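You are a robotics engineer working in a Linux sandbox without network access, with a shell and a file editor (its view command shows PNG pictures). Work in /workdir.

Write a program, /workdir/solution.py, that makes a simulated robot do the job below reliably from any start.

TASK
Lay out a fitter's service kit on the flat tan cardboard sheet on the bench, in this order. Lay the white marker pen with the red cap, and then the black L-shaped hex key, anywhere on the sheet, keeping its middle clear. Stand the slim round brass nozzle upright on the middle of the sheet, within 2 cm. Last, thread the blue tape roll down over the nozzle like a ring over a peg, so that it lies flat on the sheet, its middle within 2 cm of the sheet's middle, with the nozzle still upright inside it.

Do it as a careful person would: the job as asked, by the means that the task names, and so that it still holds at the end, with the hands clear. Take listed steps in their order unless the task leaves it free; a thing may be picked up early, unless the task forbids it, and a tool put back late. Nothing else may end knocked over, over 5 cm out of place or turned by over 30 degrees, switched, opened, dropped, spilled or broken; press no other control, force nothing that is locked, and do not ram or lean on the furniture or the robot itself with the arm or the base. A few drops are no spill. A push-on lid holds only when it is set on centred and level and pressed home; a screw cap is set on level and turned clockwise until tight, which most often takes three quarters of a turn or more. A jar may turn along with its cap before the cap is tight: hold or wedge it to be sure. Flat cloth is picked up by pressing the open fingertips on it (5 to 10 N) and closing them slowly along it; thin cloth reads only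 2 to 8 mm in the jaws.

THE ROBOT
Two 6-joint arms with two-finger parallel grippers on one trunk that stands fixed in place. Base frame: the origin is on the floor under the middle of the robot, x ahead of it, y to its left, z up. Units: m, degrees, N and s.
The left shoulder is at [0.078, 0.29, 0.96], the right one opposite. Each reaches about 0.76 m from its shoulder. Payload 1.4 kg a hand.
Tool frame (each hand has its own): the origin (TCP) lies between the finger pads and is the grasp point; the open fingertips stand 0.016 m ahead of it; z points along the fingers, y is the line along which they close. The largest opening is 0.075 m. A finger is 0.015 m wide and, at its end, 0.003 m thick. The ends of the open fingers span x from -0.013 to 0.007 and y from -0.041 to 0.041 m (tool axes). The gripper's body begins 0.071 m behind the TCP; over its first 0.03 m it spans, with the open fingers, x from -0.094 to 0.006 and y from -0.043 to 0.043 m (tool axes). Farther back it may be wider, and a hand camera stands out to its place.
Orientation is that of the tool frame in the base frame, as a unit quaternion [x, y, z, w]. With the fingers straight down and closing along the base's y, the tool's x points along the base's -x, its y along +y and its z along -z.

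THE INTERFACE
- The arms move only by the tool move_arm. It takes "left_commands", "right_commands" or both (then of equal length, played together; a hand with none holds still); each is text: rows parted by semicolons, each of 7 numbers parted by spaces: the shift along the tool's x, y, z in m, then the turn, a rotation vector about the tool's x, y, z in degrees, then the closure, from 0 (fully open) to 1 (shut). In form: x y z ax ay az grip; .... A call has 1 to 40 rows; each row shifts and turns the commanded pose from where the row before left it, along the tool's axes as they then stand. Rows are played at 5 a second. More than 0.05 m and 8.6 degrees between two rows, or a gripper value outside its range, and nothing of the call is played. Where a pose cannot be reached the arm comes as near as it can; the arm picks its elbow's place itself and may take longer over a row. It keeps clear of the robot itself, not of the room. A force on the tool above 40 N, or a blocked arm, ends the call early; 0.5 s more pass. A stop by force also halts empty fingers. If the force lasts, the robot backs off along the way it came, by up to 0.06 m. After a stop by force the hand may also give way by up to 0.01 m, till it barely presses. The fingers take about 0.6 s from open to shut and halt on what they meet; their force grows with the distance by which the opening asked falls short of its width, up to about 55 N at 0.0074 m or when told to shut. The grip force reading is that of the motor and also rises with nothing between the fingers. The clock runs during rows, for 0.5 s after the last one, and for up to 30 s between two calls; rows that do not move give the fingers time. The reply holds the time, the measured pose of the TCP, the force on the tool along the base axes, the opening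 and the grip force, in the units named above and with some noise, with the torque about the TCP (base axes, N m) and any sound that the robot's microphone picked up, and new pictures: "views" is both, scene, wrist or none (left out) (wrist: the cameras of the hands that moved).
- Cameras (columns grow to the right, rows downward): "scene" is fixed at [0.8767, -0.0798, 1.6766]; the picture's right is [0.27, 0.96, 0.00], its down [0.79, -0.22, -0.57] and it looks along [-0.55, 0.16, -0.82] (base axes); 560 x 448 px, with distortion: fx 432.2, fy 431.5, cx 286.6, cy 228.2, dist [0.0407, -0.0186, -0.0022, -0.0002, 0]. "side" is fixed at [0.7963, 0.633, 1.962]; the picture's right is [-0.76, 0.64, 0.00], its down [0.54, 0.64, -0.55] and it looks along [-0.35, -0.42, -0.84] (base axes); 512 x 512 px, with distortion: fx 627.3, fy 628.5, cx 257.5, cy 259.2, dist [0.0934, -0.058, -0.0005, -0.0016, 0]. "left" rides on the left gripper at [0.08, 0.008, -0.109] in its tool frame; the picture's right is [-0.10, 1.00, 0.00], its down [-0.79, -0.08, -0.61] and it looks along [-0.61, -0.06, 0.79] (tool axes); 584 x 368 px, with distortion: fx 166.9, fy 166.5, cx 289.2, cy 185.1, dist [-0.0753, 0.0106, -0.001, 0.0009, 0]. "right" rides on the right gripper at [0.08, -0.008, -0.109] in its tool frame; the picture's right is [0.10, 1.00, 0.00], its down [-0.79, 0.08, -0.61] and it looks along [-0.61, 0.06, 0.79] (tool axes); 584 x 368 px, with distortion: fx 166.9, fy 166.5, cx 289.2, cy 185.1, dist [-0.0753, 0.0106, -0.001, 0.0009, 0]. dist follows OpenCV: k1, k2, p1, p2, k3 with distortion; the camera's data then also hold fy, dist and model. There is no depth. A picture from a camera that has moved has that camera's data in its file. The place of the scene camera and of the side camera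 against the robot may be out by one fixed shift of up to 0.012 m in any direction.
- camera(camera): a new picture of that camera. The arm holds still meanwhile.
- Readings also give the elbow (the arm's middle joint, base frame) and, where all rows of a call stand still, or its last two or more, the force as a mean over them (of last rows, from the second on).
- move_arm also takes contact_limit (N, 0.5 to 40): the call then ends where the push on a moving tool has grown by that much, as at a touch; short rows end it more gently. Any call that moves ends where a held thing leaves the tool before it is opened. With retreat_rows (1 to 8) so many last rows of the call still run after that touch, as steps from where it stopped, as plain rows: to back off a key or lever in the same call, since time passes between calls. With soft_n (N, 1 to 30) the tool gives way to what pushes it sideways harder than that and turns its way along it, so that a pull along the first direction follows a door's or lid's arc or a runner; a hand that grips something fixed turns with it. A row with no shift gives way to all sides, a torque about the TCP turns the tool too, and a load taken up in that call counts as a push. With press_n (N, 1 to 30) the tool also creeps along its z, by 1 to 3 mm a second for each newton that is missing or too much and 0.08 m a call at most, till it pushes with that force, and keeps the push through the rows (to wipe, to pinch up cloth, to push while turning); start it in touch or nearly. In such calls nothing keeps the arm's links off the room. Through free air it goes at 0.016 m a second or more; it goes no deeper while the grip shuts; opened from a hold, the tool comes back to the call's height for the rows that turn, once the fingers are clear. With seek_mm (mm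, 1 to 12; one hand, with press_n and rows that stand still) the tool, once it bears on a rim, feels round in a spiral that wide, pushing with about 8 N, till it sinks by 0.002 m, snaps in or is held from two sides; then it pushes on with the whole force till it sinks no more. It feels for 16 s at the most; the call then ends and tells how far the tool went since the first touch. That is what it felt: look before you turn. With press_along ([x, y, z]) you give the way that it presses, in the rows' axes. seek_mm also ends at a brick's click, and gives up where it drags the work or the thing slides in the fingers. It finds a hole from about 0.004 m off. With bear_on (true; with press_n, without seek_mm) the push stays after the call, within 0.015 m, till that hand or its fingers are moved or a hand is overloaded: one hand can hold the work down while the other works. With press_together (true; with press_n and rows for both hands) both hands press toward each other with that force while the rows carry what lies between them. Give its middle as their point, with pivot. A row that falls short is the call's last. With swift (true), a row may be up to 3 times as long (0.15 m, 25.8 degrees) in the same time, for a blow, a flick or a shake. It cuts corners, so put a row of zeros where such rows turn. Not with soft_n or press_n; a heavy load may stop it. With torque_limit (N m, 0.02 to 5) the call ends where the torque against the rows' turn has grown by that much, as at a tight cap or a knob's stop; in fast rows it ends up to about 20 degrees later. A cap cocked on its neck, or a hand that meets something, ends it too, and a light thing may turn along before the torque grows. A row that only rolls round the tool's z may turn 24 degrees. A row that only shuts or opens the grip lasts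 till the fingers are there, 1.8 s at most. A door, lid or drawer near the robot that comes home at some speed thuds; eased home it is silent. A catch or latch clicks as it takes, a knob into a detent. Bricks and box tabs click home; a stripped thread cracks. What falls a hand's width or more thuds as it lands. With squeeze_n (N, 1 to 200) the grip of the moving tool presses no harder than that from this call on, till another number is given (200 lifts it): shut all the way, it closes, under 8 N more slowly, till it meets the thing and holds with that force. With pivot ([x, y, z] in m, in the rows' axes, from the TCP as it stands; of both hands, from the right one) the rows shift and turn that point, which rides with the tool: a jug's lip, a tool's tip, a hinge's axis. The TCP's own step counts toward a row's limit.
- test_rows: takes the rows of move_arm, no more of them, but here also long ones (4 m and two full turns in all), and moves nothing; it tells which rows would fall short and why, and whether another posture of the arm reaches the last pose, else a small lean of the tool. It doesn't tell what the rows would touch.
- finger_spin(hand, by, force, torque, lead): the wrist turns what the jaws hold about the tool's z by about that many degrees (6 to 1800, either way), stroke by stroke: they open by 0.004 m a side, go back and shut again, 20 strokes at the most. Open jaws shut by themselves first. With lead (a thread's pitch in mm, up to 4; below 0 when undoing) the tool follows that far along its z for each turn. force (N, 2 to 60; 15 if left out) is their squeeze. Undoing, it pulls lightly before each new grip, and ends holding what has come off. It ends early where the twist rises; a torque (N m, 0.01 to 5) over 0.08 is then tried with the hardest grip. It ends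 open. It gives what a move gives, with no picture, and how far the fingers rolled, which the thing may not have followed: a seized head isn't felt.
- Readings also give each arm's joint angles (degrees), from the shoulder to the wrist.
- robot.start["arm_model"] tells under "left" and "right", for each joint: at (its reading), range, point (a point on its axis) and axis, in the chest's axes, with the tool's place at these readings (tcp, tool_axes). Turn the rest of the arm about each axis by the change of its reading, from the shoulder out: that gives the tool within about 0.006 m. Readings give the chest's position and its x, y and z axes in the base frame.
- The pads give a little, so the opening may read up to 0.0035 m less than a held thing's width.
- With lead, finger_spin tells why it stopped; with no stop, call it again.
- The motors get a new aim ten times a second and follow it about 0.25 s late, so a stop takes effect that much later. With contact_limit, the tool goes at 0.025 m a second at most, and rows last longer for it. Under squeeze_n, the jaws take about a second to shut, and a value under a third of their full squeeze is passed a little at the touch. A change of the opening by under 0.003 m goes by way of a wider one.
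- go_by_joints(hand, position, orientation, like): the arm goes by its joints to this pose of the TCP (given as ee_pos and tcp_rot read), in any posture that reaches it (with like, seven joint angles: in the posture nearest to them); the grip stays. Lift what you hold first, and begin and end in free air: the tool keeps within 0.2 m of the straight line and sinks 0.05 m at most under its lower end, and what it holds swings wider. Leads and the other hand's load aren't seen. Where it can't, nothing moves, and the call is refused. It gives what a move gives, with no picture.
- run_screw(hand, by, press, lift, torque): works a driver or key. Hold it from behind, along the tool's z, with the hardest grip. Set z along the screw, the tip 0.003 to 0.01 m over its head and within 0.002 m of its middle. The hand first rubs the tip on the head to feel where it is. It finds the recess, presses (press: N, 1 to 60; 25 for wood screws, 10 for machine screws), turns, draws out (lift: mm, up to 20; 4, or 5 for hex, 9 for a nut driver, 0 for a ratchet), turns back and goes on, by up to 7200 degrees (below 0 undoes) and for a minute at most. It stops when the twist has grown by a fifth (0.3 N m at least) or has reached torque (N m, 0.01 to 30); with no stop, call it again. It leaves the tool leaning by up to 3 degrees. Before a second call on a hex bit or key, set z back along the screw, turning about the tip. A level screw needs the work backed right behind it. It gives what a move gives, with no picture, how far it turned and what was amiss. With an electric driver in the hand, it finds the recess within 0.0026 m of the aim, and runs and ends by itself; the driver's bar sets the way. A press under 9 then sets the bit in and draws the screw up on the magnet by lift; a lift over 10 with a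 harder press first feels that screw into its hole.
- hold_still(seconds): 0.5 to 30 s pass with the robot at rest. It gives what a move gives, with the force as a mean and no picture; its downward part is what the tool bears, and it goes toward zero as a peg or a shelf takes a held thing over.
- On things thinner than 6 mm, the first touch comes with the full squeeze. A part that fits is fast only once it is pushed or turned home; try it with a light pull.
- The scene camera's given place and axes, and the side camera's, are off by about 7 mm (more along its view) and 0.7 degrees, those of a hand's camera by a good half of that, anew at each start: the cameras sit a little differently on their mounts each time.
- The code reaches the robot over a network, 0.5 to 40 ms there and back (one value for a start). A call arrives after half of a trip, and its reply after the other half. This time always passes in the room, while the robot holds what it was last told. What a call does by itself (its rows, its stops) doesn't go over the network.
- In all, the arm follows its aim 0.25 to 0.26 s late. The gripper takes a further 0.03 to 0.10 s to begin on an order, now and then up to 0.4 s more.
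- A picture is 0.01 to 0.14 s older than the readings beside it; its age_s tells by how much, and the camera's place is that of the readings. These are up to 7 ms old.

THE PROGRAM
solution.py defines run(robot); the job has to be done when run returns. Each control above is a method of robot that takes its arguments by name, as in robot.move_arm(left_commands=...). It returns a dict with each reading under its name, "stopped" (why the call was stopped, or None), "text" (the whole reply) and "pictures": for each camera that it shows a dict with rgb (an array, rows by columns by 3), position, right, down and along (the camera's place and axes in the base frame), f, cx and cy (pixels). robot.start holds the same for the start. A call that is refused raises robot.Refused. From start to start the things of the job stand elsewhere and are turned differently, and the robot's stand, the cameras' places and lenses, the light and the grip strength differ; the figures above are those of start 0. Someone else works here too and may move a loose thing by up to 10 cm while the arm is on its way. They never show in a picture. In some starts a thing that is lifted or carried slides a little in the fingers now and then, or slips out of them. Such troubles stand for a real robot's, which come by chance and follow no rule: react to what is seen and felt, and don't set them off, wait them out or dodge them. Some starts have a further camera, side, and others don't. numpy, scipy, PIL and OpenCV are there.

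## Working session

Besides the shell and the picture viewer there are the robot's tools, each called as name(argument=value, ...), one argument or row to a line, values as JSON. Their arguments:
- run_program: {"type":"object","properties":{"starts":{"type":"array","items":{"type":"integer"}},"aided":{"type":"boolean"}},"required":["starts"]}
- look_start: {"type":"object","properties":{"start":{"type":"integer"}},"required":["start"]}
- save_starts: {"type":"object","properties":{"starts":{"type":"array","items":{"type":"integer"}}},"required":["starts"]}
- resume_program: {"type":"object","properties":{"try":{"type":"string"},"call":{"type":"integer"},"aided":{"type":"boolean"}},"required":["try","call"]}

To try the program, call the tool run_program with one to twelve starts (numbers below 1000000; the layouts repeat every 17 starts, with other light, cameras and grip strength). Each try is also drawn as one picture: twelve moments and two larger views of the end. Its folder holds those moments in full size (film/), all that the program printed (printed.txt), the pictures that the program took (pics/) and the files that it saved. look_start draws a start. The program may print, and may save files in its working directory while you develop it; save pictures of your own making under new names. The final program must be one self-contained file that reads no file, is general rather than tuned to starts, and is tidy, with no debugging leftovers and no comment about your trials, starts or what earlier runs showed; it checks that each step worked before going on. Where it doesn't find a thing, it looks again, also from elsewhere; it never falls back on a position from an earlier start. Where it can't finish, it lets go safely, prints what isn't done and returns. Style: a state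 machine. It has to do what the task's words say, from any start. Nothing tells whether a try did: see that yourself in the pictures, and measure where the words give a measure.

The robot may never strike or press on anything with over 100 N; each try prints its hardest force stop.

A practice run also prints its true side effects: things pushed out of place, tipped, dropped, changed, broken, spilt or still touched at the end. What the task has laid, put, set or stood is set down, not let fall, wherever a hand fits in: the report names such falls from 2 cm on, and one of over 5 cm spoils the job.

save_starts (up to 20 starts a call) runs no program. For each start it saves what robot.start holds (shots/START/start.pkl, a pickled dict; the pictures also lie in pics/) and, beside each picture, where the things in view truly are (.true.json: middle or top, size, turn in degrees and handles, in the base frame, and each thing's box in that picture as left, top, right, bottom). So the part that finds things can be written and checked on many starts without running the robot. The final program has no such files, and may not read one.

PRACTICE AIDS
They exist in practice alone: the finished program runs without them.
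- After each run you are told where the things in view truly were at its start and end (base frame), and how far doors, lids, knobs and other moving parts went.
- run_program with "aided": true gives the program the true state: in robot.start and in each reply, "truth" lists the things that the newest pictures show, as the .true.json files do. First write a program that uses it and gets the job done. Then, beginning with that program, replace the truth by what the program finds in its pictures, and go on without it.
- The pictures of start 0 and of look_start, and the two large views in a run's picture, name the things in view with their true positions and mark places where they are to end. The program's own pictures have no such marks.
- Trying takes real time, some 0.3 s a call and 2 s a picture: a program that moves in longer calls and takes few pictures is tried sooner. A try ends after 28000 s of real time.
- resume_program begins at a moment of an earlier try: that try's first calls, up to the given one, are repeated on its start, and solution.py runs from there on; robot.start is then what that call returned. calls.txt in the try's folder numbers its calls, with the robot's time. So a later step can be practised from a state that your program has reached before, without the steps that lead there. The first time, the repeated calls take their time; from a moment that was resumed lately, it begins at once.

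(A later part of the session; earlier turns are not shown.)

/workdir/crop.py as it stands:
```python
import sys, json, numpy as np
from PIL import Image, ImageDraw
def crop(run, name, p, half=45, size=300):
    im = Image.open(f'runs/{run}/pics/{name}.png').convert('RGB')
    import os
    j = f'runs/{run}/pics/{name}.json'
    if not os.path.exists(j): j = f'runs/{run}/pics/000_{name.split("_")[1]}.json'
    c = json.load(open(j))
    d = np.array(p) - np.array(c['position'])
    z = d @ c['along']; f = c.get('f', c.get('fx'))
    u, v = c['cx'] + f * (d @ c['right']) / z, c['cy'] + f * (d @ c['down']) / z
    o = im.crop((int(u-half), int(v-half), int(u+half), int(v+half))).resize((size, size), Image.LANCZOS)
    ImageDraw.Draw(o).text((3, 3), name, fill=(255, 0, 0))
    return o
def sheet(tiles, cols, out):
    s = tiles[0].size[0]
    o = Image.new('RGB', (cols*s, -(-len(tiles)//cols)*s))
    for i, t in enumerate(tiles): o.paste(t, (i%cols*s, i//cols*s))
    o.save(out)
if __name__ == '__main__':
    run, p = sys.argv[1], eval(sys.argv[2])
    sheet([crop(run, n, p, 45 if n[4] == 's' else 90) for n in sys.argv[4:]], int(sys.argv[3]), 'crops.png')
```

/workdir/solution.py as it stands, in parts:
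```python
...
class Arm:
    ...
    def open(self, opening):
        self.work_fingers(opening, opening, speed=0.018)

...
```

run_program(
  starts=[300,301,302,303,304,305,306,307,308,309,310,311],
)

```text
start 300: the program ran to its end; ended at 178 s after 157 calls; force stops 0; side effects: none; picture: runs/027_start300/film.png
truly, at the start (base frame, m): marker pen middle [0.445, 0.335, 0.769], turned 166.0 degrees; corrugated layer pad middle [0.47, -0.05, 0.761], turned 0.0 degrees; hex key middle [0.498, -0.337, 0.762], turned -158.0 degrees; brass nozzle middle [0.52, -0.238, 0.785], turned -153.0 degrees; masking tape middle [0.45, 0.2, 0.772], turned -90.0 degrees
truly, at the end (base frame, m): marker pen middle [0.47, 0.062, 0.772], turned 165.0 degrees; corrugated layer pad middle [0.47, -0.05, 0.761], turned 0.0 degrees; hex key middle [0.482, -0.172, 0.765], turned -180.0 degrees; brass nozzle middle [0.47, -0.051, 0.788], turned -149.0 degrees; masking tape middle [0.465, -0.046, 0.775], turned -93.0 degrees; bench carton front flap middle [0.604, -0.475, 0.84], turned to 258.0 degrees (shut 0.0, open 240.0); brass fitting middle [0.659, 0.448, 0.807], turned 161.0 degrees; brass fitting middle [0.659, 0.411, 0.807], turned 40.0 degrees; brass fitting middle [0.66, 0.485, 0.807], turned 90.0 degrees; brass fitting middle [0.66, 0.375, 0.807], turned 164.0 degrees; brass fitting middle [0.659, 0.338, 0.807], turned 160.0 degrees; brass fitting middle [0.66, 0.301, 0.807], turned 157.0 degrees; brass fitting middle [0.659, 0.264, 0.807], turned -80.0 degrees; brass fitting middle [0.696, 0.448, 0.807], turned 156.0 degrees; brass fitting middle [0.696, 0.411, 0.807], turned 42.0 degrees
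truly, parts that move: bench carton front flap turns from 0 (shut) to 240 (open) degrees: 258 at the start, 258 to 258 on the way, 258 at the end; bench carton left flap turns from 0 (shut) to 240 (open) degrees: 255 at the start, 255 to 255 on the way, 255 at the end; bench carton right flap turns from 0 (shut) to 240 (open) degrees: 255 at the start, 255 to 255 on the way, 255 at the end
The kit is laid out.

start 301: the program ran to its end; ended at 174 s after 156 calls; force stops 0; side effects: none; picture: runs/027_start301/film.png
truly, at the start (base frame, m): marker pen middle [0.394, 0.419, 0.769], turned 125.0 degrees; corrugated layer pad middle [0.42, -0.05, 0.761], turned 0.0 degrees; hex key middle [0.378, -0.425, 0.762], turned 1.0 degrees; brass nozzle middle [0.502, -0.375, 0.785], turned 125.0 degrees; masking tape middle [0.334, 0.171, 0.772], turned 92.0 degrees; bench carton front flap middle [0.554, -0.475, 0.84], turned to 258.0 degrees (shut 0.0, open 240.0); brass fitting middle [0.609, 0.448, 0.807], turned 161.0 degrees; brass fitting middle [0.609, 0.411, 0.807], turned 40.0 degrees; brass fitting middle [0.61, 0.485, 0.807], turned 90.0 degrees; brass fitting middle [0.61, 0.375, 0.807], turned 164.0 degrees; brass fitting middle [0.609, 0.338, 0.807], turned 160.0 degrees; brass fitting middle [0.61, 0.301, 0.807], turned 157.0 degrees; brass fitting middle [0.646, 0.448, 0.807], turned 156.0 degrees; brass fitting middle [0.646, 0.411, 0.807], turned 42.0 degrees; brass fitting middle [0.646, 0.486, 0.807], turned -33.0 degrees; brass fitting middle [0.609, 0.264, 0.807], turned -80.0 degrees
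truly, at the end (base frame, m): marker pen middle [0.415, 0.065, 0.772], turned 165.0 degrees; corrugated layer pad middle [0.42, -0.05, 0.761], turned 0.0 degrees; hex key middle [0.432, -0.151, 0.765], turned -1.0 degrees; brass nozzle middle [0.422, -0.048, 0.788], turned 128.0 degrees; masking tape middle [0.415, -0.047, 0.775], turned 99.0 degrees; bench carton front flap middle [0.554, -0.475, 0.84], turned to 258.0 degrees (shut 0.0, open 240.0); brass fitting middle [0.609, 0.448, 0.807], turned 161.0 degrees; brass fitting middle [0.609, 0.411, 0.807], turned 40.0 degrees; brass fitting middle [0.61, 0.485, 0.807], turned 90.0 degrees; brass fitting middle [0.61, 0.375, 0.807], turned 164.0 degrees; brass fitting middle [0.609, 0.338, 0.807], turned 160.0 degrees; brass fitting middle [0.61, 0.301, 0.807], turned 157.0 degrees; brass fitting middle [0.646, 0.448, 0.807], turned 156.0 degrees; brass fitting middle [0.646, 0.411, 0.807], turned 42.0 degrees; brass fitting middle [0.609, 0.264, 0.807], turned -80.0 degrees; brass fitting middle [0.646, 0.486, 0.807], turned -33.0 degrees
truly, parts that move: bench carton front flap turns from 0 (shut) to 240 (open) degrees: 258 at the start, 258 to 258 on the way, 258 at the end; bench carton left flap turns from 0 (shut) to 240 (open) degrees: 255 at the start, 255 to 255 on the way, 255 at the end; bench carton right flap turns from 0 (shut) to 240 (open) degrees: 255 at the start, 255 to 255 on the way, 255 at the end
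The kit is laid out.

start 302: the program ran to its end; ended at 194 s after 173 calls; force stops 0; side effects: none; picture: runs/027_start302/film.png
truly, at the start (base frame, m): marker pen middle [0.42, 0.486, 0.769], turned 124.0 degrees; corrugated layer pad middle [0.442, -0.019, 0.761], turned -2.0 degrees; hex key middle [0.385, -0.257, 0.762], turned 49.0 degrees; brass nozzle middle [0.543, -0.279, 0.785], turned 179.0 degrees; masking tape middle [0.392, 0.262, 0.772], turned -101.0 degrees; brass fitting middle [0.66, 0.172, 0.807], turned -26.0 degrees; brass fitting middle [0.659, 0.136, 0.807], turned -139.0 degrees; brass fitting middle [0.66, 0.278, 0.807], turned 157.0 degrees; brass fitting middle [0.659, 0.314, 0.807], turned -80.0 degrees; brass fitting middle [0.66, 0.351, 0.807], turned 157.0 degrees; brass fitting middle [0.696, 0.173, 0.807], turned -150.0 degrees; brass fitting middle [0.697, 0.136, 0.807], turned 159.0 degrees; brass fitting middle [0.696, 0.277, 0.807], turned 28.0 degrees; brass fitting middle [0.659, 0.388, 0.807], turned 160.0 degrees; brass fitting middle [0.696, 0.314, 0.807], turned 85.0 degrees; brass fitting middle [0.697, 0.351, 0.807], turned 36.0 degrees
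truly, at the end (base frame, m): marker pen middle [0.447, 0.091, 0.772], turned 164.0 degrees; corrugated layer pad middle [0.442, -0.019, 0.761], turned -2.0 degrees; hex key middle [0.451, -0.135, 0.765], turned 12.0 degrees; brass nozzle middle [0.443, -0.018, 0.788], turned -178.0 degrees; masking tape middle [0.436, -0.013, 0.775], turned -104.0 degrees; bench carton front flap middle [0.604, -0.425, 0.84], turned to 258.0 degrees (shut 0.0, open 240.0); brass fitting middle [0.66, 0.425, 0.807], turned 164.0 degrees; brass fitting middle [0.659, 0.461, 0.807], turned 40.0 degrees; brass fitting middle [0.659, 0.388, 0.807], turned 160.0 degrees; brass fitting middle [0.659, 0.498, 0.807], turned 161.0 degrees; brass fitting middle [0.66, 0.351, 0.807], turned 157.0 degrees; brass fitting middle [0.66, 0.535, 0.807], turned 90.0 degrees; brass fitting middle [0.659, 0.314, 0.807], turned -80.0 degrees; brass fitting middle [0.66, 0.278, 0.807], turned 157.0 degrees
truly, parts that move: bench carton front flap turns from 0 (shut) to 240 (open) degrees: 258 at the start, 258 to 258 on the way, 258 at the end; bench carton left flap turns from 0 (shut) to 240 (open) degrees: 255 at the start, 255 to 255 on the way, 255 at the end; bench carton right flap turns from 0 (shut) to 240 (open) degrees: 255 at the start, 255 to 255 on the way, 255 at the end
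DESCEND: the hex key is not between the fingers
The kit is laid out.

start 303: the program ran to its end; ended at 202 s after 180 calls; force stops 0; side effects: none; picture: runs/027_start303/film.png
truly, at the start (base frame, m): marker pen middle [0.412, 0.447, 0.769], turned 71.0 degrees; corrugated layer pad middle [0.459, -0.085, 0.761], turned 21.0 degrees; hex key middle [0.493, -0.384, 0.762], turned 155.0 degrees; brass nozzle middle [0.509, -0.3, 0.785], turned -95.0 degrees; masking tape middle [0.465, 0.221, 0.772], turned 4.0 degrees; brass fitting middle [0.659, 0.448, 0.807], turned 161.0 degrees; brass fitting middle [0.66, 0.485, 0.807], turned 90.0 degrees; brass fitting middle [0.659, 0.411, 0.807], turned 40.0 degrees; brass fitting middle [0.66, 0.375, 0.807], turned 164.0 degrees; brass fitting middle [0.659, 0.338, 0.807], turned 160.0 degrees; brass fitting middle [0.659, 0.086, 0.807], turned -139.0 degrees
truly, at the end (base frame, m): marker pen middle [0.42, 0.021, 0.772], turned 36.0 degrees; corrugated layer pad middle [0.461, -0.08, 0.761], turned 21.0 degrees; hex key middle [0.512, -0.192, 0.765], turned -174.0 degrees; brass nozzle middle [0.459, -0.081, 0.788], turned -96.0 degrees; masking tape middle [0.456, -0.074, 0.775], turned 6.0 degrees; bench carton front flap middle [0.604, -0.475, 0.84], turned to 258.0 degrees (shut 0.0, open 240.0); brass fitting middle [0.659, 0.411, 0.807], turned 40.0 degrees; brass fitting middle [0.659, 0.448, 0.807], turned 161.0 degrees; brass fitting middle [0.66, 0.485, 0.807], turned 90.0 degrees; brass fitting middle [0.66, 0.375, 0.807], turned 164.0 degrees; brass fitting middle [0.659, 0.338, 0.807], turned 160.0 degrees; brass fitting middle [0.66, 0.301, 0.807], turned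 157.0 degrees; brass fitting middle [0.659, 0.264, 0.807], turned -80.0 degrees; brass fitting middle [0.696, 0.448, 0.807], turned 156.0 degrees; brass fitting middle [0.696, 0.411, 0.807], turned 42.0 degrees
truly, parts that move: bench carton front flap turns from 0 (shut) to 240 (open) degrees: 258 at the start, 258 to 258 on the way, 258 at the end; bench carton left flap turns from 0 (shut) to 240 (open) degrees: 255 at the start, 255 to 255 on the way, 255 at the end; bench carton right flap turns from 0 (shut) to 240 (open) degrees: 255 at the start, 255 to 255 on the way, 255 at the end
DESCEND: the marker pen is not between the fingers
The kit is laid out.

start 304: the program ran to its end; ended at 189 s after 162 calls; force stops 0; side effects: none; picture: runs/027_start304/film.png
truly, at the start (base frame, m): marker pen middle [0.543, 0.307, 0.769], turned 80.0 degrees; corrugated layer pad middle [0.496, -0.105, 0.761], turned 3.0 degrees; hex key middle [0.472, -0.354, 0.762], turned -156.0 degrees; brass nozzle middle [0.581, -0.425, 0.785], turned -136.0 degrees; masking tape middle [0.489, 0.136, 0.772], turned 86.0 degrees; brass fitting middle [0.66, 0.435, 0.807], turned 90.0 degrees; brass fitting middle [0.659, 0.398, 0.807], turned 161.0 degrees; brass fitting middle [0.659, 0.361, 0.807], turned 40.0 degrees; brass fitting middle [0.66, 0.325, 0.807], turned 164.0 degrees; brass fitting middle [0.659, 0.288, 0.807], turned 160.0 degrees; brass fitting middle [0.696, 0.436, 0.807], turned -33.0 degrees; brass fitting middle [0.696, 0.398, 0.807], turned 156.0 degrees; brass fitting middle [0.66, 0.251, 0.807], turned 157.0 degrees; brass fitting middle [0.696, 0.361, 0.807], turned 42.0 degrees
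truly, at the end (base frame, m): marker pen middle [0.492, 0.004, 0.772], turned 18.0 degrees; corrugated layer pad middle [0.496, -0.105, 0.761], turned 3.0 degrees; hex key middle [0.509, -0.226, 0.765], turned -178.0 degrees; brass nozzle middle [0.498, -0.108, 0.788], turned -141.0 degrees; masking tape middle [0.49, -0.11, 0.775], turned 77.0 degrees; bench carton front flap middle [0.604, -0.525, 0.84], turned to 258.0 degrees (shut 0.0, open 240.0); brass fitting middle [0.66, 0.435, 0.807], turned 90.0 degrees; brass fitting middle [0.659, 0.398, 0.807], turned 161.0 degrees; brass fitting middle [0.659, 0.361, 0.807], turned 40.0 degrees; brass fitting middle [0.66, 0.325, 0.807], turned 164.0 degrees; brass fitting middle [0.659, 0.288, 0.807], turned 160.0 degrees
truly, parts that move: bench carton front flap turns from 0 (shut) to 240 (open) degrees: 258 at the start, 258 to 258 on the way, 258 at the end; bench carton left flap turns from 0 (shut) to 240 (open) degrees: 255 at the start, 255 to 255 on the way, 255 at the end; bench carton right flap turns from 0 (shut) to 240 (open) degrees: 255 at the start, 255 to 255 on the way, 255 at the end
The kit is laid out.

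start 305: the program ran to its end; ended at 178 s after 156 calls; force stops 0; side effects: none; picture: runs/027_start305/film.png
truly, at the start (base frame, m): marker pen middle [0.51, 0.274, 0.769], turned 159.0 degrees; corrugated layer pad middle [0.52, -0.1, 0.761], turned 0.0 degrees; hex key middle [0.469, -0.332, 0.762], turned -130.0 degrees; brass nozzle middle [0.629, -0.401, 0.785], turned 86.0 degrees; masking tape middle [0.48, 0.148, 0.772], turned -169.0 degrees
truly, at the end (base frame, m): marker pen middle [0.516, 0.015, 0.772], turned 165.0 degrees; corrugated layer pad middle [0.52, -0.1, 0.761], turned 0.0 degrees; hex key middle [0.529, -0.221, 0.765], turned 179.0 degrees; brass nozzle middle [0.521, -0.101, 0.788], turned 83.0 degrees; masking tape middle [0.512, -0.102, 0.775], turned -179.0 degrees; bench carton front flap middle [0.654, -0.525, 0.84], turned to 258.0 degrees (shut 0.0, open 240.0)
truly, parts that move: bench carton front flap turns from 0 (shut) to 240 (open) degrees: 258 at the start, 258 to 258 on the way, 258 at the end; bench carton left flap turns from 0 (shut) to 240 (open) degrees: 255 at the start, 255 to 255 on the way, 255 at the end; bench carton right flap turns from 0 (shut) to 240 (open) degrees: 255 at the start, 255 to 255 on the way, 255 at the end
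The kit is laid out.

start 306: the program ran to its end; ended at 198 s after 172 calls; force stops 0; side effects: none; picture: runs/027_start306/film.png
truly, at the start (base frame, m): marker pen middle [0.51, 0.437, 0.769], turned 44.0 degrees; corrugated layer pad middle [0.474, -0.006, 0.761], turned -166.0 degrees; hex key middle [0.379, -0.35, 0.762], turned 108.0 degrees; brass nozzle middle [0.391, -0.266, 0.785], turned -83.0 degrees; masking tape middle [0.397, 0.258, 0.772], turned -6.0 degrees; brass fitting middle [0.66, 0.122, 0.807], turned -26.0 degrees; brass fitting middle [0.659, 0.086, 0.807], turned -139.0 degrees; brass fitting middle [0.66, 0.228, 0.807], turned 157.0 degrees; brass fitting middle [0.659, 0.264, 0.807], turned -80.0 degrees; brass fitting middle [0.66, 0.301, 0.807], turned 157.0 degrees
truly, at the end (base frame, m): marker pen middle [0.447, 0.103, 0.772], turned 29.0 degrees; corrugated layer pad middle [0.474, -0.006, 0.761], turned -166.0 degrees; hex key middle [0.512, -0.124, 0.765], turned 179.0 degrees; brass nozzle middle [0.476, -0.008, 0.788], turned -91.0 degrees; masking tape middle [0.466, 0.004, 0.775], turned -2.0 degrees; bench carton front flap middle [0.604, -0.475, 0.84], turned to 258.0 degrees (shut 0.0, open 240.0); brass fitting middle [0.659, 0.448, 0.807], turned 161.0 degrees; brass fitting middle [0.659, 0.411, 0.807], turned 40.0 degrees; brass fitting middle [0.66, 0.485, 0.807], turned 90.0 degrees; brass fitting middle [0.66, 0.375, 0.807], turned 164.0 degrees; brass fitting middle [0.659, 0.338, 0.807], turned 160.0 degrees; brass fitting middle [0.66, 0.301, 0.807], turned 157.0 degrees; brass fitting middle [0.659, 0.264, 0.807], turned -80.0 degrees
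truly, parts that move: bench carton front flap turns from 0 (shut) to 240 (open) degrees: 258 at the start, 258 to 258 on the way, 258 at the end; bench carton left flap turns from 0 (shut) to 240 (open) degrees: 255 at the start, 255 to 255 on the way, 255 at the end; bench carton right flap turns from 0 (shut) to 240 (open) degrees: 255 at the start, 255 to 255 on the way, 255 at the end
DESCEND: the hex key is not between the fingers
The kit is laid out.

start 307: the program ran to its end; ended at 176 s after 157 calls; force stops 0; side effects: none; picture: runs/027_start307/film.png
truly, at the start (base frame, m): marker pen middle [0.388, 0.386, 0.769], turned 12.0 degrees; corrugated layer pad middle [0.42, 0.0, 0.761], turned 0.0 degrees; hex key middle [0.46, -0.319, 0.762], turned 19.0 degrees; brass nozzle middle [0.478, -0.229, 0.785], turned -24.0 degrees; masking tape middle [0.367, 0.243, 0.772], turned 82.0 degrees; brass fitting middle [0.61, 0.172, 0.807], turned -26.0 degrees; brass fitting middle [0.609, 0.136, 0.807], turned -139.0 degrees; brass fitting middle [0.61, 0.278, 0.807], turned 157.0 degrees; brass fitting middle [0.609, 0.314, 0.807], turned -80.0 degrees; brass fitting middle [0.646, 0.173, 0.807], turned -150.0 degrees; brass fitting middle [0.647, 0.136, 0.807], turned 159.0 degrees; bench carton front flap middle [0.554, -0.425, 0.84], turned to 258.0 degrees (shut 0.0, open 240.0); brass fitting middle [0.61, 0.351, 0.807], turned 157.0 degrees; brass fitting middle [0.646, 0.277, 0.807], turned 28.0 degrees; brass fitting middle [0.646, 0.314, 0.807], turned 85.0 degrees; brass fitting middle [0.683, 0.172, 0.807], turned 160.0 degrees
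truly, at the end (base frame, m): marker pen middle [0.42, 0.111, 0.772], turned 16.0 degrees; corrugated layer pad middle [0.42, 0.0, 0.761], turned 0.0 degrees; hex key middle [0.434, -0.113, 0.765], turned 14.0 degrees; brass nozzle middle [0.418, 0.0, 0.788], turned -20.0 degrees; masking tape middle [0.422, 0.0, 0.775], turned 80.0 degrees; bench carton front flap middle [0.554, -0.425, 0.84], turned to 258.0 degrees (shut 0.0, open 240.0); brass fitting middle [0.61, 0.425, 0.807], turned 164.0 degrees; brass fitting middle [0.609, 0.461, 0.807], turned 40.0 degrees; brass fitting middle [0.609, 0.388, 0.807], turned 160.0 degrees; brass fitting middle [0.609, 0.498, 0.807], turned 161.0 degrees; brass fitting middle [0.61, 0.351, 0.807], turned 157.0 degrees; brass fitting middle [0.61, 0.535, 0.807], turned 90.0 degrees; brass fitting middle [0.609, 0.314, 0.807], turned -80.0 degrees; brass fitting middle [0.61, 0.278, 0.807], turned 157.0 degrees; brass fitting middle [0.647, 0.424, 0.807], turned 20.0 degrees; brass fitting middle [0.646, 0.461, 0.807], turned 42.0 degrees
truly, parts that move: bench carton front flap turns from 0 (shut) to 240 (open) degrees: 258 at the start, 258 to 258 on the way, 258 at the end; bench carton left flap turns from 0 (shut) to 240 (open) degrees: 255 at the start, 255 to 255 on the way, 255 at the end; bench carton right flap turns from 0 (shut) to 240 (open) degrees: 255 at the start, 255 to 255 on the way, 255 at the end
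The kit is laid out.

start 308: the program ran to its end; ended at 179 s after 161 calls; force stops 0; side effects: none; picture: runs/027_start308/film.png
truly, at the start (base frame, m): marker pen middle [0.472, 0.461, 0.769], turned 155.0 degrees; corrugated layer pad middle [0.498, 0.005, 0.761], turned -1.0 degrees; hex key middle [0.434, -0.407, 0.762], turned -152.0 degrees; brass nozzle middle [0.455, -0.232, 0.785], turned -44.0 degrees; masking tape middle [0.449, 0.333, 0.772], turned -179.0 degrees
truly, at the end (base frame, m): marker pen middle [0.499, 0.119, 0.772], turned 164.0 degrees; corrugated layer pad middle [0.498, 0.005, 0.761], turned -1.0 degrees; hex key middle [0.504, -0.119, 0.765], turned 179.0 degrees; brass nozzle middle [0.495, 0.003, 0.788], turned -46.0 degrees; masking tape middle [0.498, 0.006, 0.775], turned -180.0 degrees; bench carton front flap middle [0.654, -0.425, 0.84], turned to 258.0 degrees (shut 0.0, open 240.0)
truly, parts that move: bench carton front flap turns from 0 (shut) to 240 (open) degrees: 258 at the start, 258 to 258 on the way, 258 at the end; bench carton left flap turns from 0 (shut) to 240 (open) degrees: 255 at the start, 255 to 255 on the way, 255 at the end; bench carton right flap turns from 0 (shut) to 240 (open) degrees: 255 at the start, 255 to 255 on the way, 255 at the end
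The kit is laid out.

start 309: the program ran to its end; ended at 175 s after 158 calls; force stops 0; side effects: none; picture: runs/027_start309/film.png
truly, at the start (base frame, m): marker pen middle [0.506, 0.283, 0.769], turned 1.0 degrees; corrugated layer pad middle [0.442, -0.105, 0.761], turned 169.0 degrees; hex key middle [0.439, -0.483, 0.762], turned -151.0 degrees; brass nozzle middle [0.378, -0.303, 0.785], turned 90.0 degrees; masking tape middle [0.485, 0.158, 0.772], turned -87.0 degrees; brass fitting middle [0.659, 0.398, 0.807], turned 161.0 degrees; brass fitting middle [0.66, 0.435, 0.807], turned 90.0 degrees; brass fitting middle [0.659, 0.361, 0.807], turned 40.0 degrees; brass fitting middle [0.66, 0.325, 0.807], turned 164.0 degrees; brass fitting middle [0.659, 0.288, 0.807], turned 160.0 degrees; bench carton front flap middle [0.604, -0.525, 0.84], turned to 258.0 degrees (shut 0.0, open 240.0); brass fitting middle [0.66, 0.251, 0.807], turned 157.0 degrees; brass fitting middle [0.696, 0.398, 0.807], turned 156.0 degrees; brass fitting middle [0.696, 0.436, 0.807], turned -33.0 degrees; brass fitting middle [0.696, 0.361, 0.807], turned 42.0 degrees; brass fitting middle [0.697, 0.324, 0.807], turned 20.0 degrees
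truly, at the end (base frame, m): marker pen middle [0.465, 0.004, 0.772], turned 4.0 degrees; corrugated layer pad middle [0.442, -0.105, 0.761], turned 169.0 degrees; hex key middle [0.428, -0.227, 0.765], turned 168.0 degrees; brass nozzle middle [0.44, -0.106, 0.788], turned 89.0 degrees; masking tape middle [0.438, -0.1, 0.775], turned -97.0 degrees; bench carton front flap middle [0.604, -0.525, 0.84], turned to 258.0 degrees (shut 0.0, open 240.0); brass fitting middle [0.66, 0.435, 0.807], turned 90.0 degrees; brass fitting middle [0.659, 0.398, 0.807], turned 161.0 degrees; brass fitting middle [0.659, 0.361, 0.807], turned 40.0 degrees; brass fitting middle [0.66, 0.325, 0.807], turned 164.0 degrees; brass fitting middle [0.659, 0.288, 0.807], turned 160.0 degrees
truly, parts that move: bench carton front flap turns from 0 (shut) to 240 (open) degrees: 258 at the start, 258 to 258 on the way, 258 at the end; bench carton left flap turns from 0 (shut) to 240 (open) degrees: 255 at the start, 255 to 255 on the way, 255 at the end; bench carton right flap turns from 0 (shut) to 240 (open) degrees: 255 at the start, 255 to 255 on the way, 255 at the end
The kit is laid out.

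start 310: the program ran to its end; ended at 203 s after 171 calls; force stops 0; side effects: none; picture: runs/027_start310/film.png
truly, at the start (base frame, m): marker pen middle [0.482, 0.318, 0.769], turned -131.0 degrees; corrugated layer pad middle [0.524, -0.104, 0.761], turned 174.0 degrees; hex key middle [0.594, -0.447, 0.762], turned 43.0 degrees; brass nozzle middle [0.544, -0.301, 0.785], turned -71.0 degrees; masking tape middle [0.511, 0.168, 0.772], turned -168.0 degrees
truly, at the end (base frame, m): marker pen middle [0.538, 0.021, 0.772], turned 173.0 degrees; corrugated layer pad middle [0.525, -0.099, 0.761], turned 174.0 degrees; hex key middle [0.527, -0.215, 0.765], turned 8.0 degrees; brass nozzle middle [0.522, -0.101, 0.788], turned -66.0 degrees; masking tape middle [0.524, -0.092, 0.775], turned -145.0 degrees; bench carton front flap middle [0.654, -0.525, 0.84], turned to 258.0 degrees (shut 0.0, open 240.0)
truly, parts that move: bench carton front flap turns from 0 (shut) to 240 (open) degrees: 258 at the start, 258 to 258 on the way, 258 at the end; bench carton left flap turns from 0 (shut) to 240 (open) degrees: 255 at the start, 255 to 255 on the way, 255 at the end; bench carton right flap turns from 0 (shut) to 240 (open) degrees: 255 at the start, 255 to 255 on the way, 255 at the end; leak tester clamp turns from 0 (shut) to 100 (open) degrees: 100 at the start, 100 to 100 on the way, 100 at the end
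GRASP: stopped in row 7 (left hand): the held thing left the tool; the commanded pose is now the measured one
The kit is laid out.

start 311: the program ran to its end; ended at 197 s after 164 calls; force stops 0; side effects: none; picture: runs/027_start311/film.png
truly, at the start (base frame, m): marker pen middle [0.376, 0.429, 0.769], turned -82.0 degrees; corrugated layer pad middle [0.422, -0.039, 0.761], turned 5.0 degrees; hex key middle [0.361, -0.371, 0.762], turned -58.0 degrees; brass nozzle middle [0.353, -0.234, 0.785], turned -61.0 degrees; masking tape middle [0.351, 0.217, 0.772], turned 84.0 degrees; brass fitting middle [0.61, 0.228, 0.807], turned 157.0 degrees; brass fitting middle [0.61, 0.122, 0.807], turned -26.0 degrees; brass fitting middle [0.609, 0.264, 0.807], turned -80.0 degrees; brass fitting middle [0.609, 0.086, 0.807], turned -139.0 degrees; brass fitting middle [0.61, 0.301, 0.807], turned 157.0 degrees; brass fitting middle [0.646, 0.227, 0.807], turned 28.0 degrees; brass fitting middle [0.646, 0.123, 0.807], turned -150.0 degrees; brass fitting middle [0.609, 0.338, 0.807], turned 160.0 degrees; brass fitting middle [0.646, 0.264, 0.807], turned 85.0 degrees; brass fitting middle [0.647, 0.086, 0.807], turned 159.0 degrees; brass fitting middle [0.647, 0.301, 0.807], turned 36.0 degrees
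truly, at the end (base frame, m): marker pen middle [0.411, 0.073, 0.771], turned -160.0 degrees; corrugated layer pad middle [0.422, -0.039, 0.761], turned 5.0 degrees; hex key middle [0.425, -0.135, 0.765], turned -25.0 degrees; brass nozzle middle [0.422, -0.04, 0.788], turned -65.0 degrees; masking tape middle [0.418, -0.033, 0.775], turned 90.0 degrees; bench carton front flap middle [0.554, -0.475, 0.84], turned to 258.0 degrees (shut 0.0, open 240.0); brass fitting middle [0.609, 0.448, 0.807], turned 161.0 degrees; brass fitting middle [0.609, 0.411, 0.807], turned 40.0 degrees; brass fitting middle [0.61, 0.485, 0.807], turned 90.0 degrees; brass fitting middle [0.61, 0.375, 0.807], turned 164.0 degrees; brass fitting middle [0.609, 0.338, 0.807], turned 160.0 degrees; brass fitting middle [0.61, 0.301, 0.807], turned 157.0 degrees; brass fitting middle [0.646, 0.448, 0.807], turned 156.0 degrees; brass fitting middle [0.646, 0.411, 0.807], turned 42.0 degrees; brass fitting middle [0.609, 0.264, 0.807], turned -80.0 degrees; brass fitting middle [0.646, 0.486, 0.807], turned -33.0 degrees
truly, parts that move: bench carton front flap turns from 0 (shut) to 240 (open) degrees: 258 at the start, 258 to 258 on the way, 258 at the end; bench carton left flap turns from 0 (shut) to 240 (open) degrees: 255 at the start, 255 to 255 on the way, 255 at the end; bench carton right flap turns from 0 (shut) to 240 (open) degrees: 255 at the start, 255 to 255 on the way, 255 at the end
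The kit is laid out.
```

run_program(
  starts=[312,313,314,315,316],
)

```text
start 312: the program ran to its end; ended at 204 s after 179 calls; force stops 0; side effects: none; picture: runs/028_start312/film.png
truly, at the start (base frame, m): marker pen middle [0.577, 0.276, 0.769], turned -100.0 degrees; corrugated layer pad middle [0.447, -0.096, 0.761], turned -174.0 degrees; hex key middle [0.433, -0.326, 0.762], turned 135.0 degrees; brass nozzle middle [0.527, -0.403, 0.785], turned -161.0 degrees; masking tape middle [0.451, 0.173, 0.772], turned -78.0 degrees; brass fitting middle [0.66, 0.435, 0.807], turned 90.0 degrees; brass fitting middle [0.659, 0.398, 0.807], turned 161.0 degrees; brass fitting middle [0.659, 0.361, 0.807], turned 40.0 degrees; brass fitting middle [0.659, 0.036, 0.807], turned -139.0 degrees; brass fitting middle [0.66, 0.325, 0.807], turned 164.0 degrees; brass fitting middle [0.659, 0.288, 0.807], turned 160.0 degrees; brass fitting middle [0.66, 0.072, 0.807], turned -26.0 degrees; bench carton front flap middle [0.604, -0.525, 0.84], turned to 258.0 degrees (shut 0.0, open 240.0); brass fitting middle [0.696, 0.436, 0.807], turned -33.0 degrees; brass fitting middle [0.696, 0.398, 0.807], turned 156.0 degrees; brass fitting middle [0.697, 0.036, 0.807], turned 159.0 degrees
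truly, at the end (base frame, m): marker pen middle [0.462, -0.202, 0.773], turned -159.0 degrees; corrugated layer pad middle [0.447, -0.096, 0.761], turned -174.0 degrees; hex key middle [0.442, 0.002, 0.765], turned 157.0 degrees; brass nozzle middle [0.448, -0.097, 0.788], turned -160.0 degrees; masking tape middle [0.444, -0.09, 0.775], turned -76.0 degrees; bench carton front flap middle [0.604, -0.525, 0.84], turned to 258.0 degrees (shut 0.0, open 240.0); brass fitting middle [0.66, 0.435, 0.807], turned 90.0 degrees; brass fitting middle [0.659, 0.398, 0.807], turned 161.0 degrees; brass fitting middle [0.659, 0.361, 0.807], turned 40.0 degrees; brass fitting middle [0.66, 0.325, 0.807], turned 164.0 degrees; brass fitting middle [0.659, 0.288, 0.807], turned 160.0 degrees; brass fitting middle [0.696, 0.436, 0.807], turned -33.0 degrees; brass fitting middle [0.696, 0.398, 0.807], turned 156.0 degrees
truly, parts that move: bench carton front flap turns from 0 (shut) to 240 (open) degrees: 258 at the start, 258 to 258 on the way, 258 at the end; bench carton left flap turns from 0 (shut) to 240 (open) degrees: 255 at the start, 255 to 255 on the way, 255 at the end; bench carton right flap turns from 0 (shut) to 240 (open) degrees: 255 at the start, 255 to 255 on the way, 255 at the end
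CARRY: stopped in row 16 (left hand): the held thing left the tool; the commanded pose is now the measured one
The kit is laid out.

start 313: the program ran to its end; ended at 185 s after 157 calls; force stops 0; side effects: none; picture: runs/028_start313/film.png
truly, at the start (base frame, m): marker pen middle [0.524, 0.36, 0.769], turned -120.0 degrees; corrugated layer pad middle [0.47, 0.0, 0.761], turned 0.0 degrees; hex key middle [0.378, -0.298, 0.762], turned -113.0 degrees; brass nozzle middle [0.592, -0.317, 0.785], turned 0.0 degrees; masking tape middle [0.403, 0.25, 0.772], turned 173.0 degrees; brass fitting middle [0.659, 0.461, 0.807], turned 40.0 degrees; brass fitting middle [0.659, 0.498, 0.807], turned 161.0 degrees; brass fitting middle [0.66, 0.425, 0.807], turned 164.0 degrees; brass fitting middle [0.66, 0.535, 0.807], turned 90.0 degrees; brass fitting middle [0.659, 0.388, 0.807], turned 160.0 degrees; brass fitting middle [0.66, 0.351, 0.807], turned 157.0 degrees
truly, at the end (base frame, m): marker pen middle [0.471, 0.111, 0.772], turned -165.0 degrees; corrugated layer pad middle [0.47, 0.0, 0.761], turned 0.0 degrees; hex key middle [0.477, -0.121, 0.765], turned 180.0 degrees; brass nozzle middle [0.47, 0.001, 0.788], turned 7.0 degrees; masking tape middle [0.463, 0.01, 0.775], turned 175.0 degrees; bench carton front flap middle [0.604, -0.426, 0.84], turned to 258.0 degrees (shut 0.0, open 240.0); brass fitting middle [0.66, 0.425, 0.807], turned 164.0 degrees; brass fitting middle [0.659, 0.461, 0.807], turned 40.0 degrees; brass fitting middle [0.659, 0.388, 0.807], turned 160.0 degrees; brass fitting middle [0.659, 0.498, 0.807], turned 161.0 degrees; brass fitting middle [0.66, 0.351, 0.807], turned 157.0 degrees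; brass fitting middle [0.66, 0.535, 0.807], turned 90.0 degrees; brass fitting middle [0.659, 0.314, 0.807], turned -80.0 degrees; brass fitting middle [0.66, 0.278, 0.807], turned 157.0 degrees
truly, parts that move: bench carton front flap turns from 0 (shut) to 240 (open) degrees: 258 at the start, 258 to 258 on the way, 258 at the end; bench carton left flap turns from 0 (shut) to 240 (open) degrees: 255 at the start, 255 to 255.1 on the way, 255.1 at the end; bench carton right flap turns from 0 (shut) to 240 (open) degrees: 255 at the start, 255 to 255 on the way, 255 at the end
The kit is laid out.

start 314: the program ran to its end; ended at 174 s after 157 calls; force stops 0; side effects: none; picture: runs/028_start314/film.png
truly, at the start (base frame, m): marker pen middle [0.362, 0.406, 0.769], turned -51.0 degrees; corrugated layer pad middle [0.42, 0.0, 0.761], turned 0.0 degrees; hex key middle [0.374, -0.312, 0.762], turned -124.0 degrees; brass nozzle middle [0.336, -0.193, 0.785], turned -125.0 degrees; masking tape middle [0.418, 0.242, 0.772], turned 88.0 degrees; brass fitting middle [0.61, 0.172, 0.807], turned -26.0 degrees; brass fitting middle [0.609, 0.136, 0.807], turned -139.0 degrees; brass fitting middle [0.61, 0.278, 0.807], turned 157.0 degrees; brass fitting middle [0.609, 0.314, 0.807], turned -80.0 degrees; brass fitting middle [0.646, 0.173, 0.807], turned -150.0 degrees; brass fitting middle [0.61, 0.351, 0.807], turned 157.0 degrees; brass fitting middle [0.647, 0.136, 0.807], turned 159.0 degrees; brass fitting middle [0.646, 0.277, 0.807], turned 28.0 degrees; brass fitting middle [0.646, 0.314, 0.807], turned 85.0 degrees; brass fitting middle [0.609, 0.388, 0.807], turned 160.0 degrees; brass fitting middle [0.647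, 0.351, 0.807], turned 36.0 degrees
truly, at the end (base frame, m): marker pen middle [0.417, 0.111, 0.772], turned -15.0 degrees; corrugated layer pad middle [0.42, 0.0, 0.761], turned 0.0 degrees; hex key middle [0.428, -0.123, 0.765], turned -180.0 degrees; brass nozzle middle [0.418, -0.002, 0.788], turned -126.0 degrees; masking tape middle [0.409, 0.005, 0.775], turned 84.0 degrees; bench carton front flap middle [0.554, -0.425, 0.84], turned to 258.0 degrees (shut 0.0, open 240.0); brass fitting middle [0.61, 0.425, 0.807], turned 164.0 degrees; brass fitting middle [0.609, 0.461, 0.807], turned 40.0 degrees; brass fitting middle [0.609, 0.388, 0.807], turned 160.0 degrees; brass fitting middle [0.609, 0.498, 0.807], turned 161.0 degrees; brass fitting middle [0.61, 0.351, 0.807], turned 157.0 degrees; brass fitting middle [0.61, 0.535, 0.807], turned 90.0 degrees; brass fitting middle [0.609, 0.314, 0.807], turned -80.0 degrees; brass fitting middle [0.61, 0.278, 0.807], turned 157.0 degrees; brass fitting middle [0.647, 0.424, 0.807], turned 20.0 degrees; brass fitting middle [0.646, 0.461, 0.807], turned 42.0 degrees
truly, parts that move: bench carton front flap turns from 0 (shut) to 240 (open) degrees: 258 at the start, 258 to 258 on the way, 258 at the end; bench carton left flap turns from 0 (shut) to 240 (open) degrees: 255 at the start, 255 to 255 on the way, 255 at the end; bench carton right flap turns from 0 (shut) to 240 (open) degrees: 255 at the start, 255 to 255 on the way, 255 at the end
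The kit is laid out.

start 315: the program ran to its end; ended at 203 s after 174 calls; force stops 0; side effects: none; picture: runs/028_start315/film.png
truly, at the start (base frame, m): marker pen middle [0.517, 0.416, 0.769], turned 123.0 degrees; corrugated layer pad middle [0.475, -0.008, 0.761], turned -14.0 degrees; hex key middle [0.466, -0.369, 0.762], turned 97.0 degrees; brass nozzle middle [0.595, -0.325, 0.785], turned -139.0 degrees; masking tape middle [0.448, 0.243, 0.772], turned -96.0 degrees
truly, at the end (base frame, m): marker pen middle [0.502, 0.1, 0.772], turned 151.0 degrees; corrugated layer pad middle [0.475, -0.008, 0.761], turned -14.0 degrees; hex key middle [0.423, -0.124, 0.765], turned 136.0 degrees; brass nozzle middle [0.475, -0.009, 0.788], turned -143.0 degrees; masking tape middle [0.471, -0.005, 0.775], turned -100.0 degrees; bench carton front flap middle [0.654, -0.425, 0.84], turned to 258.0 degrees (shut 0.0, open 240.0)
truly, parts that move: bench carton front flap turns from 0 (shut) to 240 (open) degrees: 258 at the start, 258 to 258 on the way, 258 at the end; bench carton left flap turns from 0 (shut) to 240 (open) degrees: 255 at the start, 255 to 255 on the way, 255 at the end; bench carton right flap turns from 0 (shut) to 240 (open) degrees: 255 at the start, 255 to 255 on the way, 255 at the end
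GRASP: stopped in row 7 (right hand): the held thing left the tool; the commanded pose is now the measured one
The kit is laid out.

start 316: the program ran to its end; ended at 186 s after 168 calls; force stops 0; side effects: none; picture: runs/028_start316/film.png
truly, at the start (base frame, m): marker pen middle [0.338, 0.372, 0.769], turned 76.0 degrees; corrugated layer pad middle [0.459, -0.121, 0.761], turned -179.0 degrees; hex key middle [0.421, -0.477, 0.762], turned -99.0 degrees; brass nozzle middle [0.504, -0.412, 0.785], turned 26.0 degrees; masking tape middle [0.445, 0.155, 0.772], turned 175.0 degrees; brass fitting middle [0.609, 0.398, 0.807], turned 161.0 degrees; brass fitting middle [0.61, 0.435, 0.807], turned 90.0 degrees; brass fitting middle [0.609, 0.361, 0.807], turned 40.0 degrees; brass fitting middle [0.61, 0.325, 0.807], turned 164.0 degrees; brass fitting middle [0.609, 0.288, 0.807], turned 160.0 degrees; brass fitting middle [0.646, 0.398, 0.807], turned 156.0 degrees; brass fitting middle [0.646, 0.436, 0.807], turned -33.0 degrees; brass fitting middle [0.61, 0.251, 0.807], turned 157.0 degrees; brass fitting middle [0.646, 0.361, 0.807], turned 42.0 degrees; brass fitting middle [0.647, 0.324, 0.807], turned 20.0 degrees; bench carton front flap middle [0.554, -0.525, 0.84], turned to 258.0 degrees (shut 0.0, open 240.0)
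truly, at the end (base frame, m): marker pen middle [0.456, -0.011, 0.772], turned 15.0 degrees; corrugated layer pad middle [0.459, -0.121, 0.761], turned -179.0 degrees; hex key middle [0.455, -0.217, 0.765], turned -29.0 degrees; brass nozzle middle [0.46, -0.119, 0.788], turned 22.0 degrees; masking tape middle [0.455, -0.117, 0.775], turned 171.0 degrees; bench carton front flap middle [0.554, -0.525, 0.84], turned to 258.0 degrees (shut 0.0, open 240.0); brass fitting middle [0.61, 0.435, 0.807], turned 90.0 degrees; brass fitting middle [0.609, 0.398, 0.807], turned 161.0 degrees; brass fitting middle [0.609, 0.361, 0.807], turned 40.0 degrees; brass fitting middle [0.61, 0.325, 0.807], turned 164.0 degrees; brass fitting middle [0.609, 0.288, 0.807], turned 160.0 degrees; brass fitting middle [0.646, 0.436, 0.807], turned -33.0 degrees; brass fitting middle [0.646, 0.398, 0.807], turned 156.0 degrees; brass fitting middle [0.646, 0.361, 0.807], turned 42.0 degrees; brass fitting middle [0.61, 0.251, 0.807], turned 157.0 degrees; brass fitting middle [0.647, 0.324, 0.807], turned 20.0 degrees
truly, parts that move: bench carton front flap turns from 0 (shut) to 240 (open) degrees: 258 at the start, 258 to 258 on the way, 258 at the end; bench carton left flap turns from 0 (shut) to 240 (open) degrees: 255 at the start, 255 to 255 on the way, 255 at the end; bench carton right flap turns from 0 (shut) to 240 (open) degrees: 255 at the start, 255 to 255 on the way, 255 at the end
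DESCEND: the hex key is not between the fingers
The kit is laid out.
```

```bash
cd /workdir && python3 - <<'EOF'
import glob, os
from crop import *
mid={300:(.47,-.05),301:(.42,-.05),302:(.442,-.019),303:(.461,-.08),304:(.496,-.105),305:(.52,-.1),306:(.474,-.006),307:(.42,0),308:(.498,.005),309:(.442,-.105),310:(.525,-.099),311:(.422,-.039),312:(.447,-.096),313:(.47,0),314:(.42,0),315:(.475,-.008),316:(.459,-.121)}
T=[]
for s,p in mid.items():
    run=('027' if s<312 else '028')+f'_start{s}'
    fs=sorted(glob.glob(f'runs/{run}/pics/*_side.png')) or sorted(glob.glob(f'runs/{run}/pics/*_scene.png'))
    t=crop(run,os.path.basename(fs[-1])[:-4],(*p,.77),90,210); ImageDraw.Draw(t).text((3,15),str(s),fill=(255,0,0)); T.append(t)
sheet(T,6,'ends_027.png')
o=Image.new('RGB',(960,1350))
for i,r in enumerate(('027_start310','028_start312','028_start315')): o.paste(Image.open(f'runs/{r}/film.png').crop((0,0,1280,600)).resize((960,450),Image.LANCZOS),(0,450*i))
o.save('slips_027.png')
EOF
cmp solution.py final_027.py && cmp solution.py runs/028_start316/solution.py && echo unchanged
```

```text
unchanged
```

View /workdir/ends_027.png

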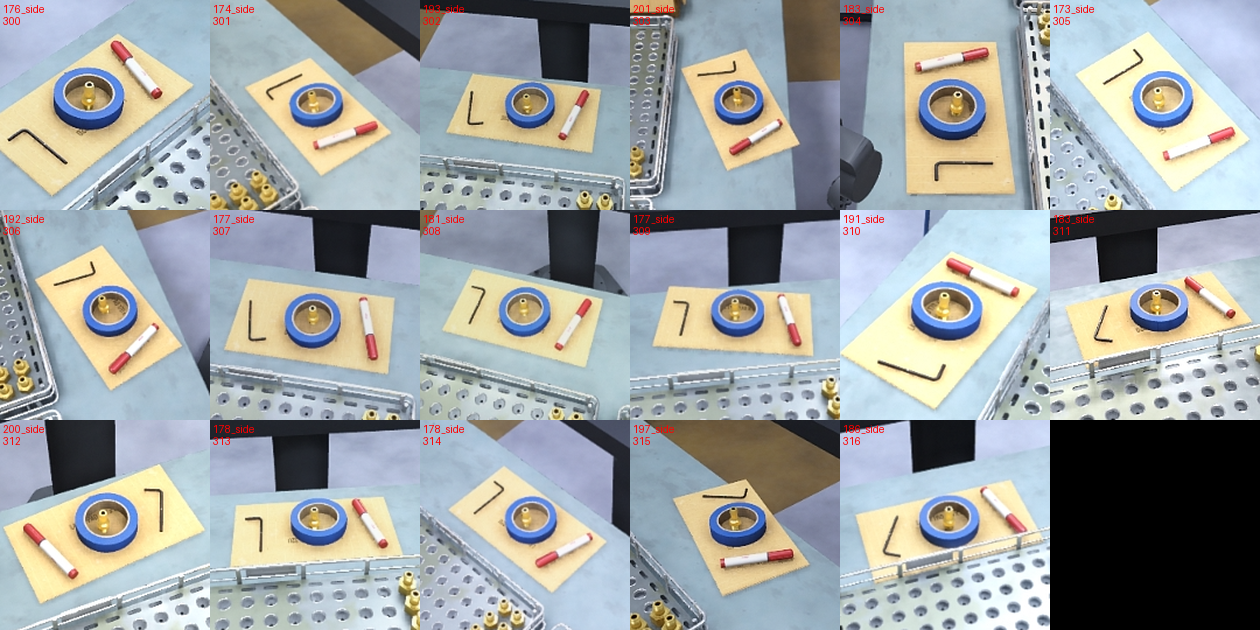

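View /workdir/slips_027.png

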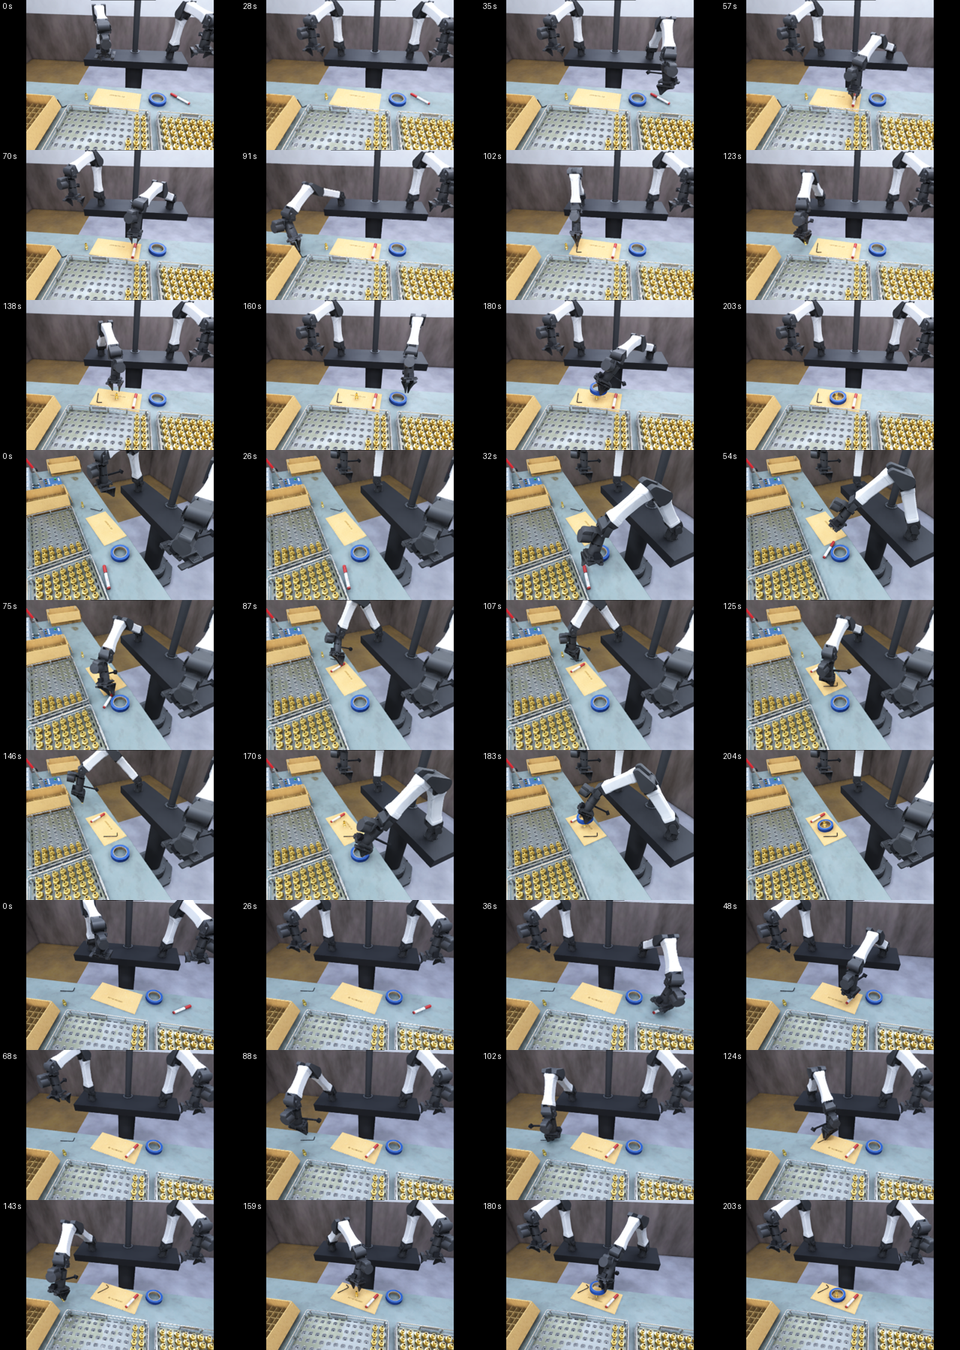

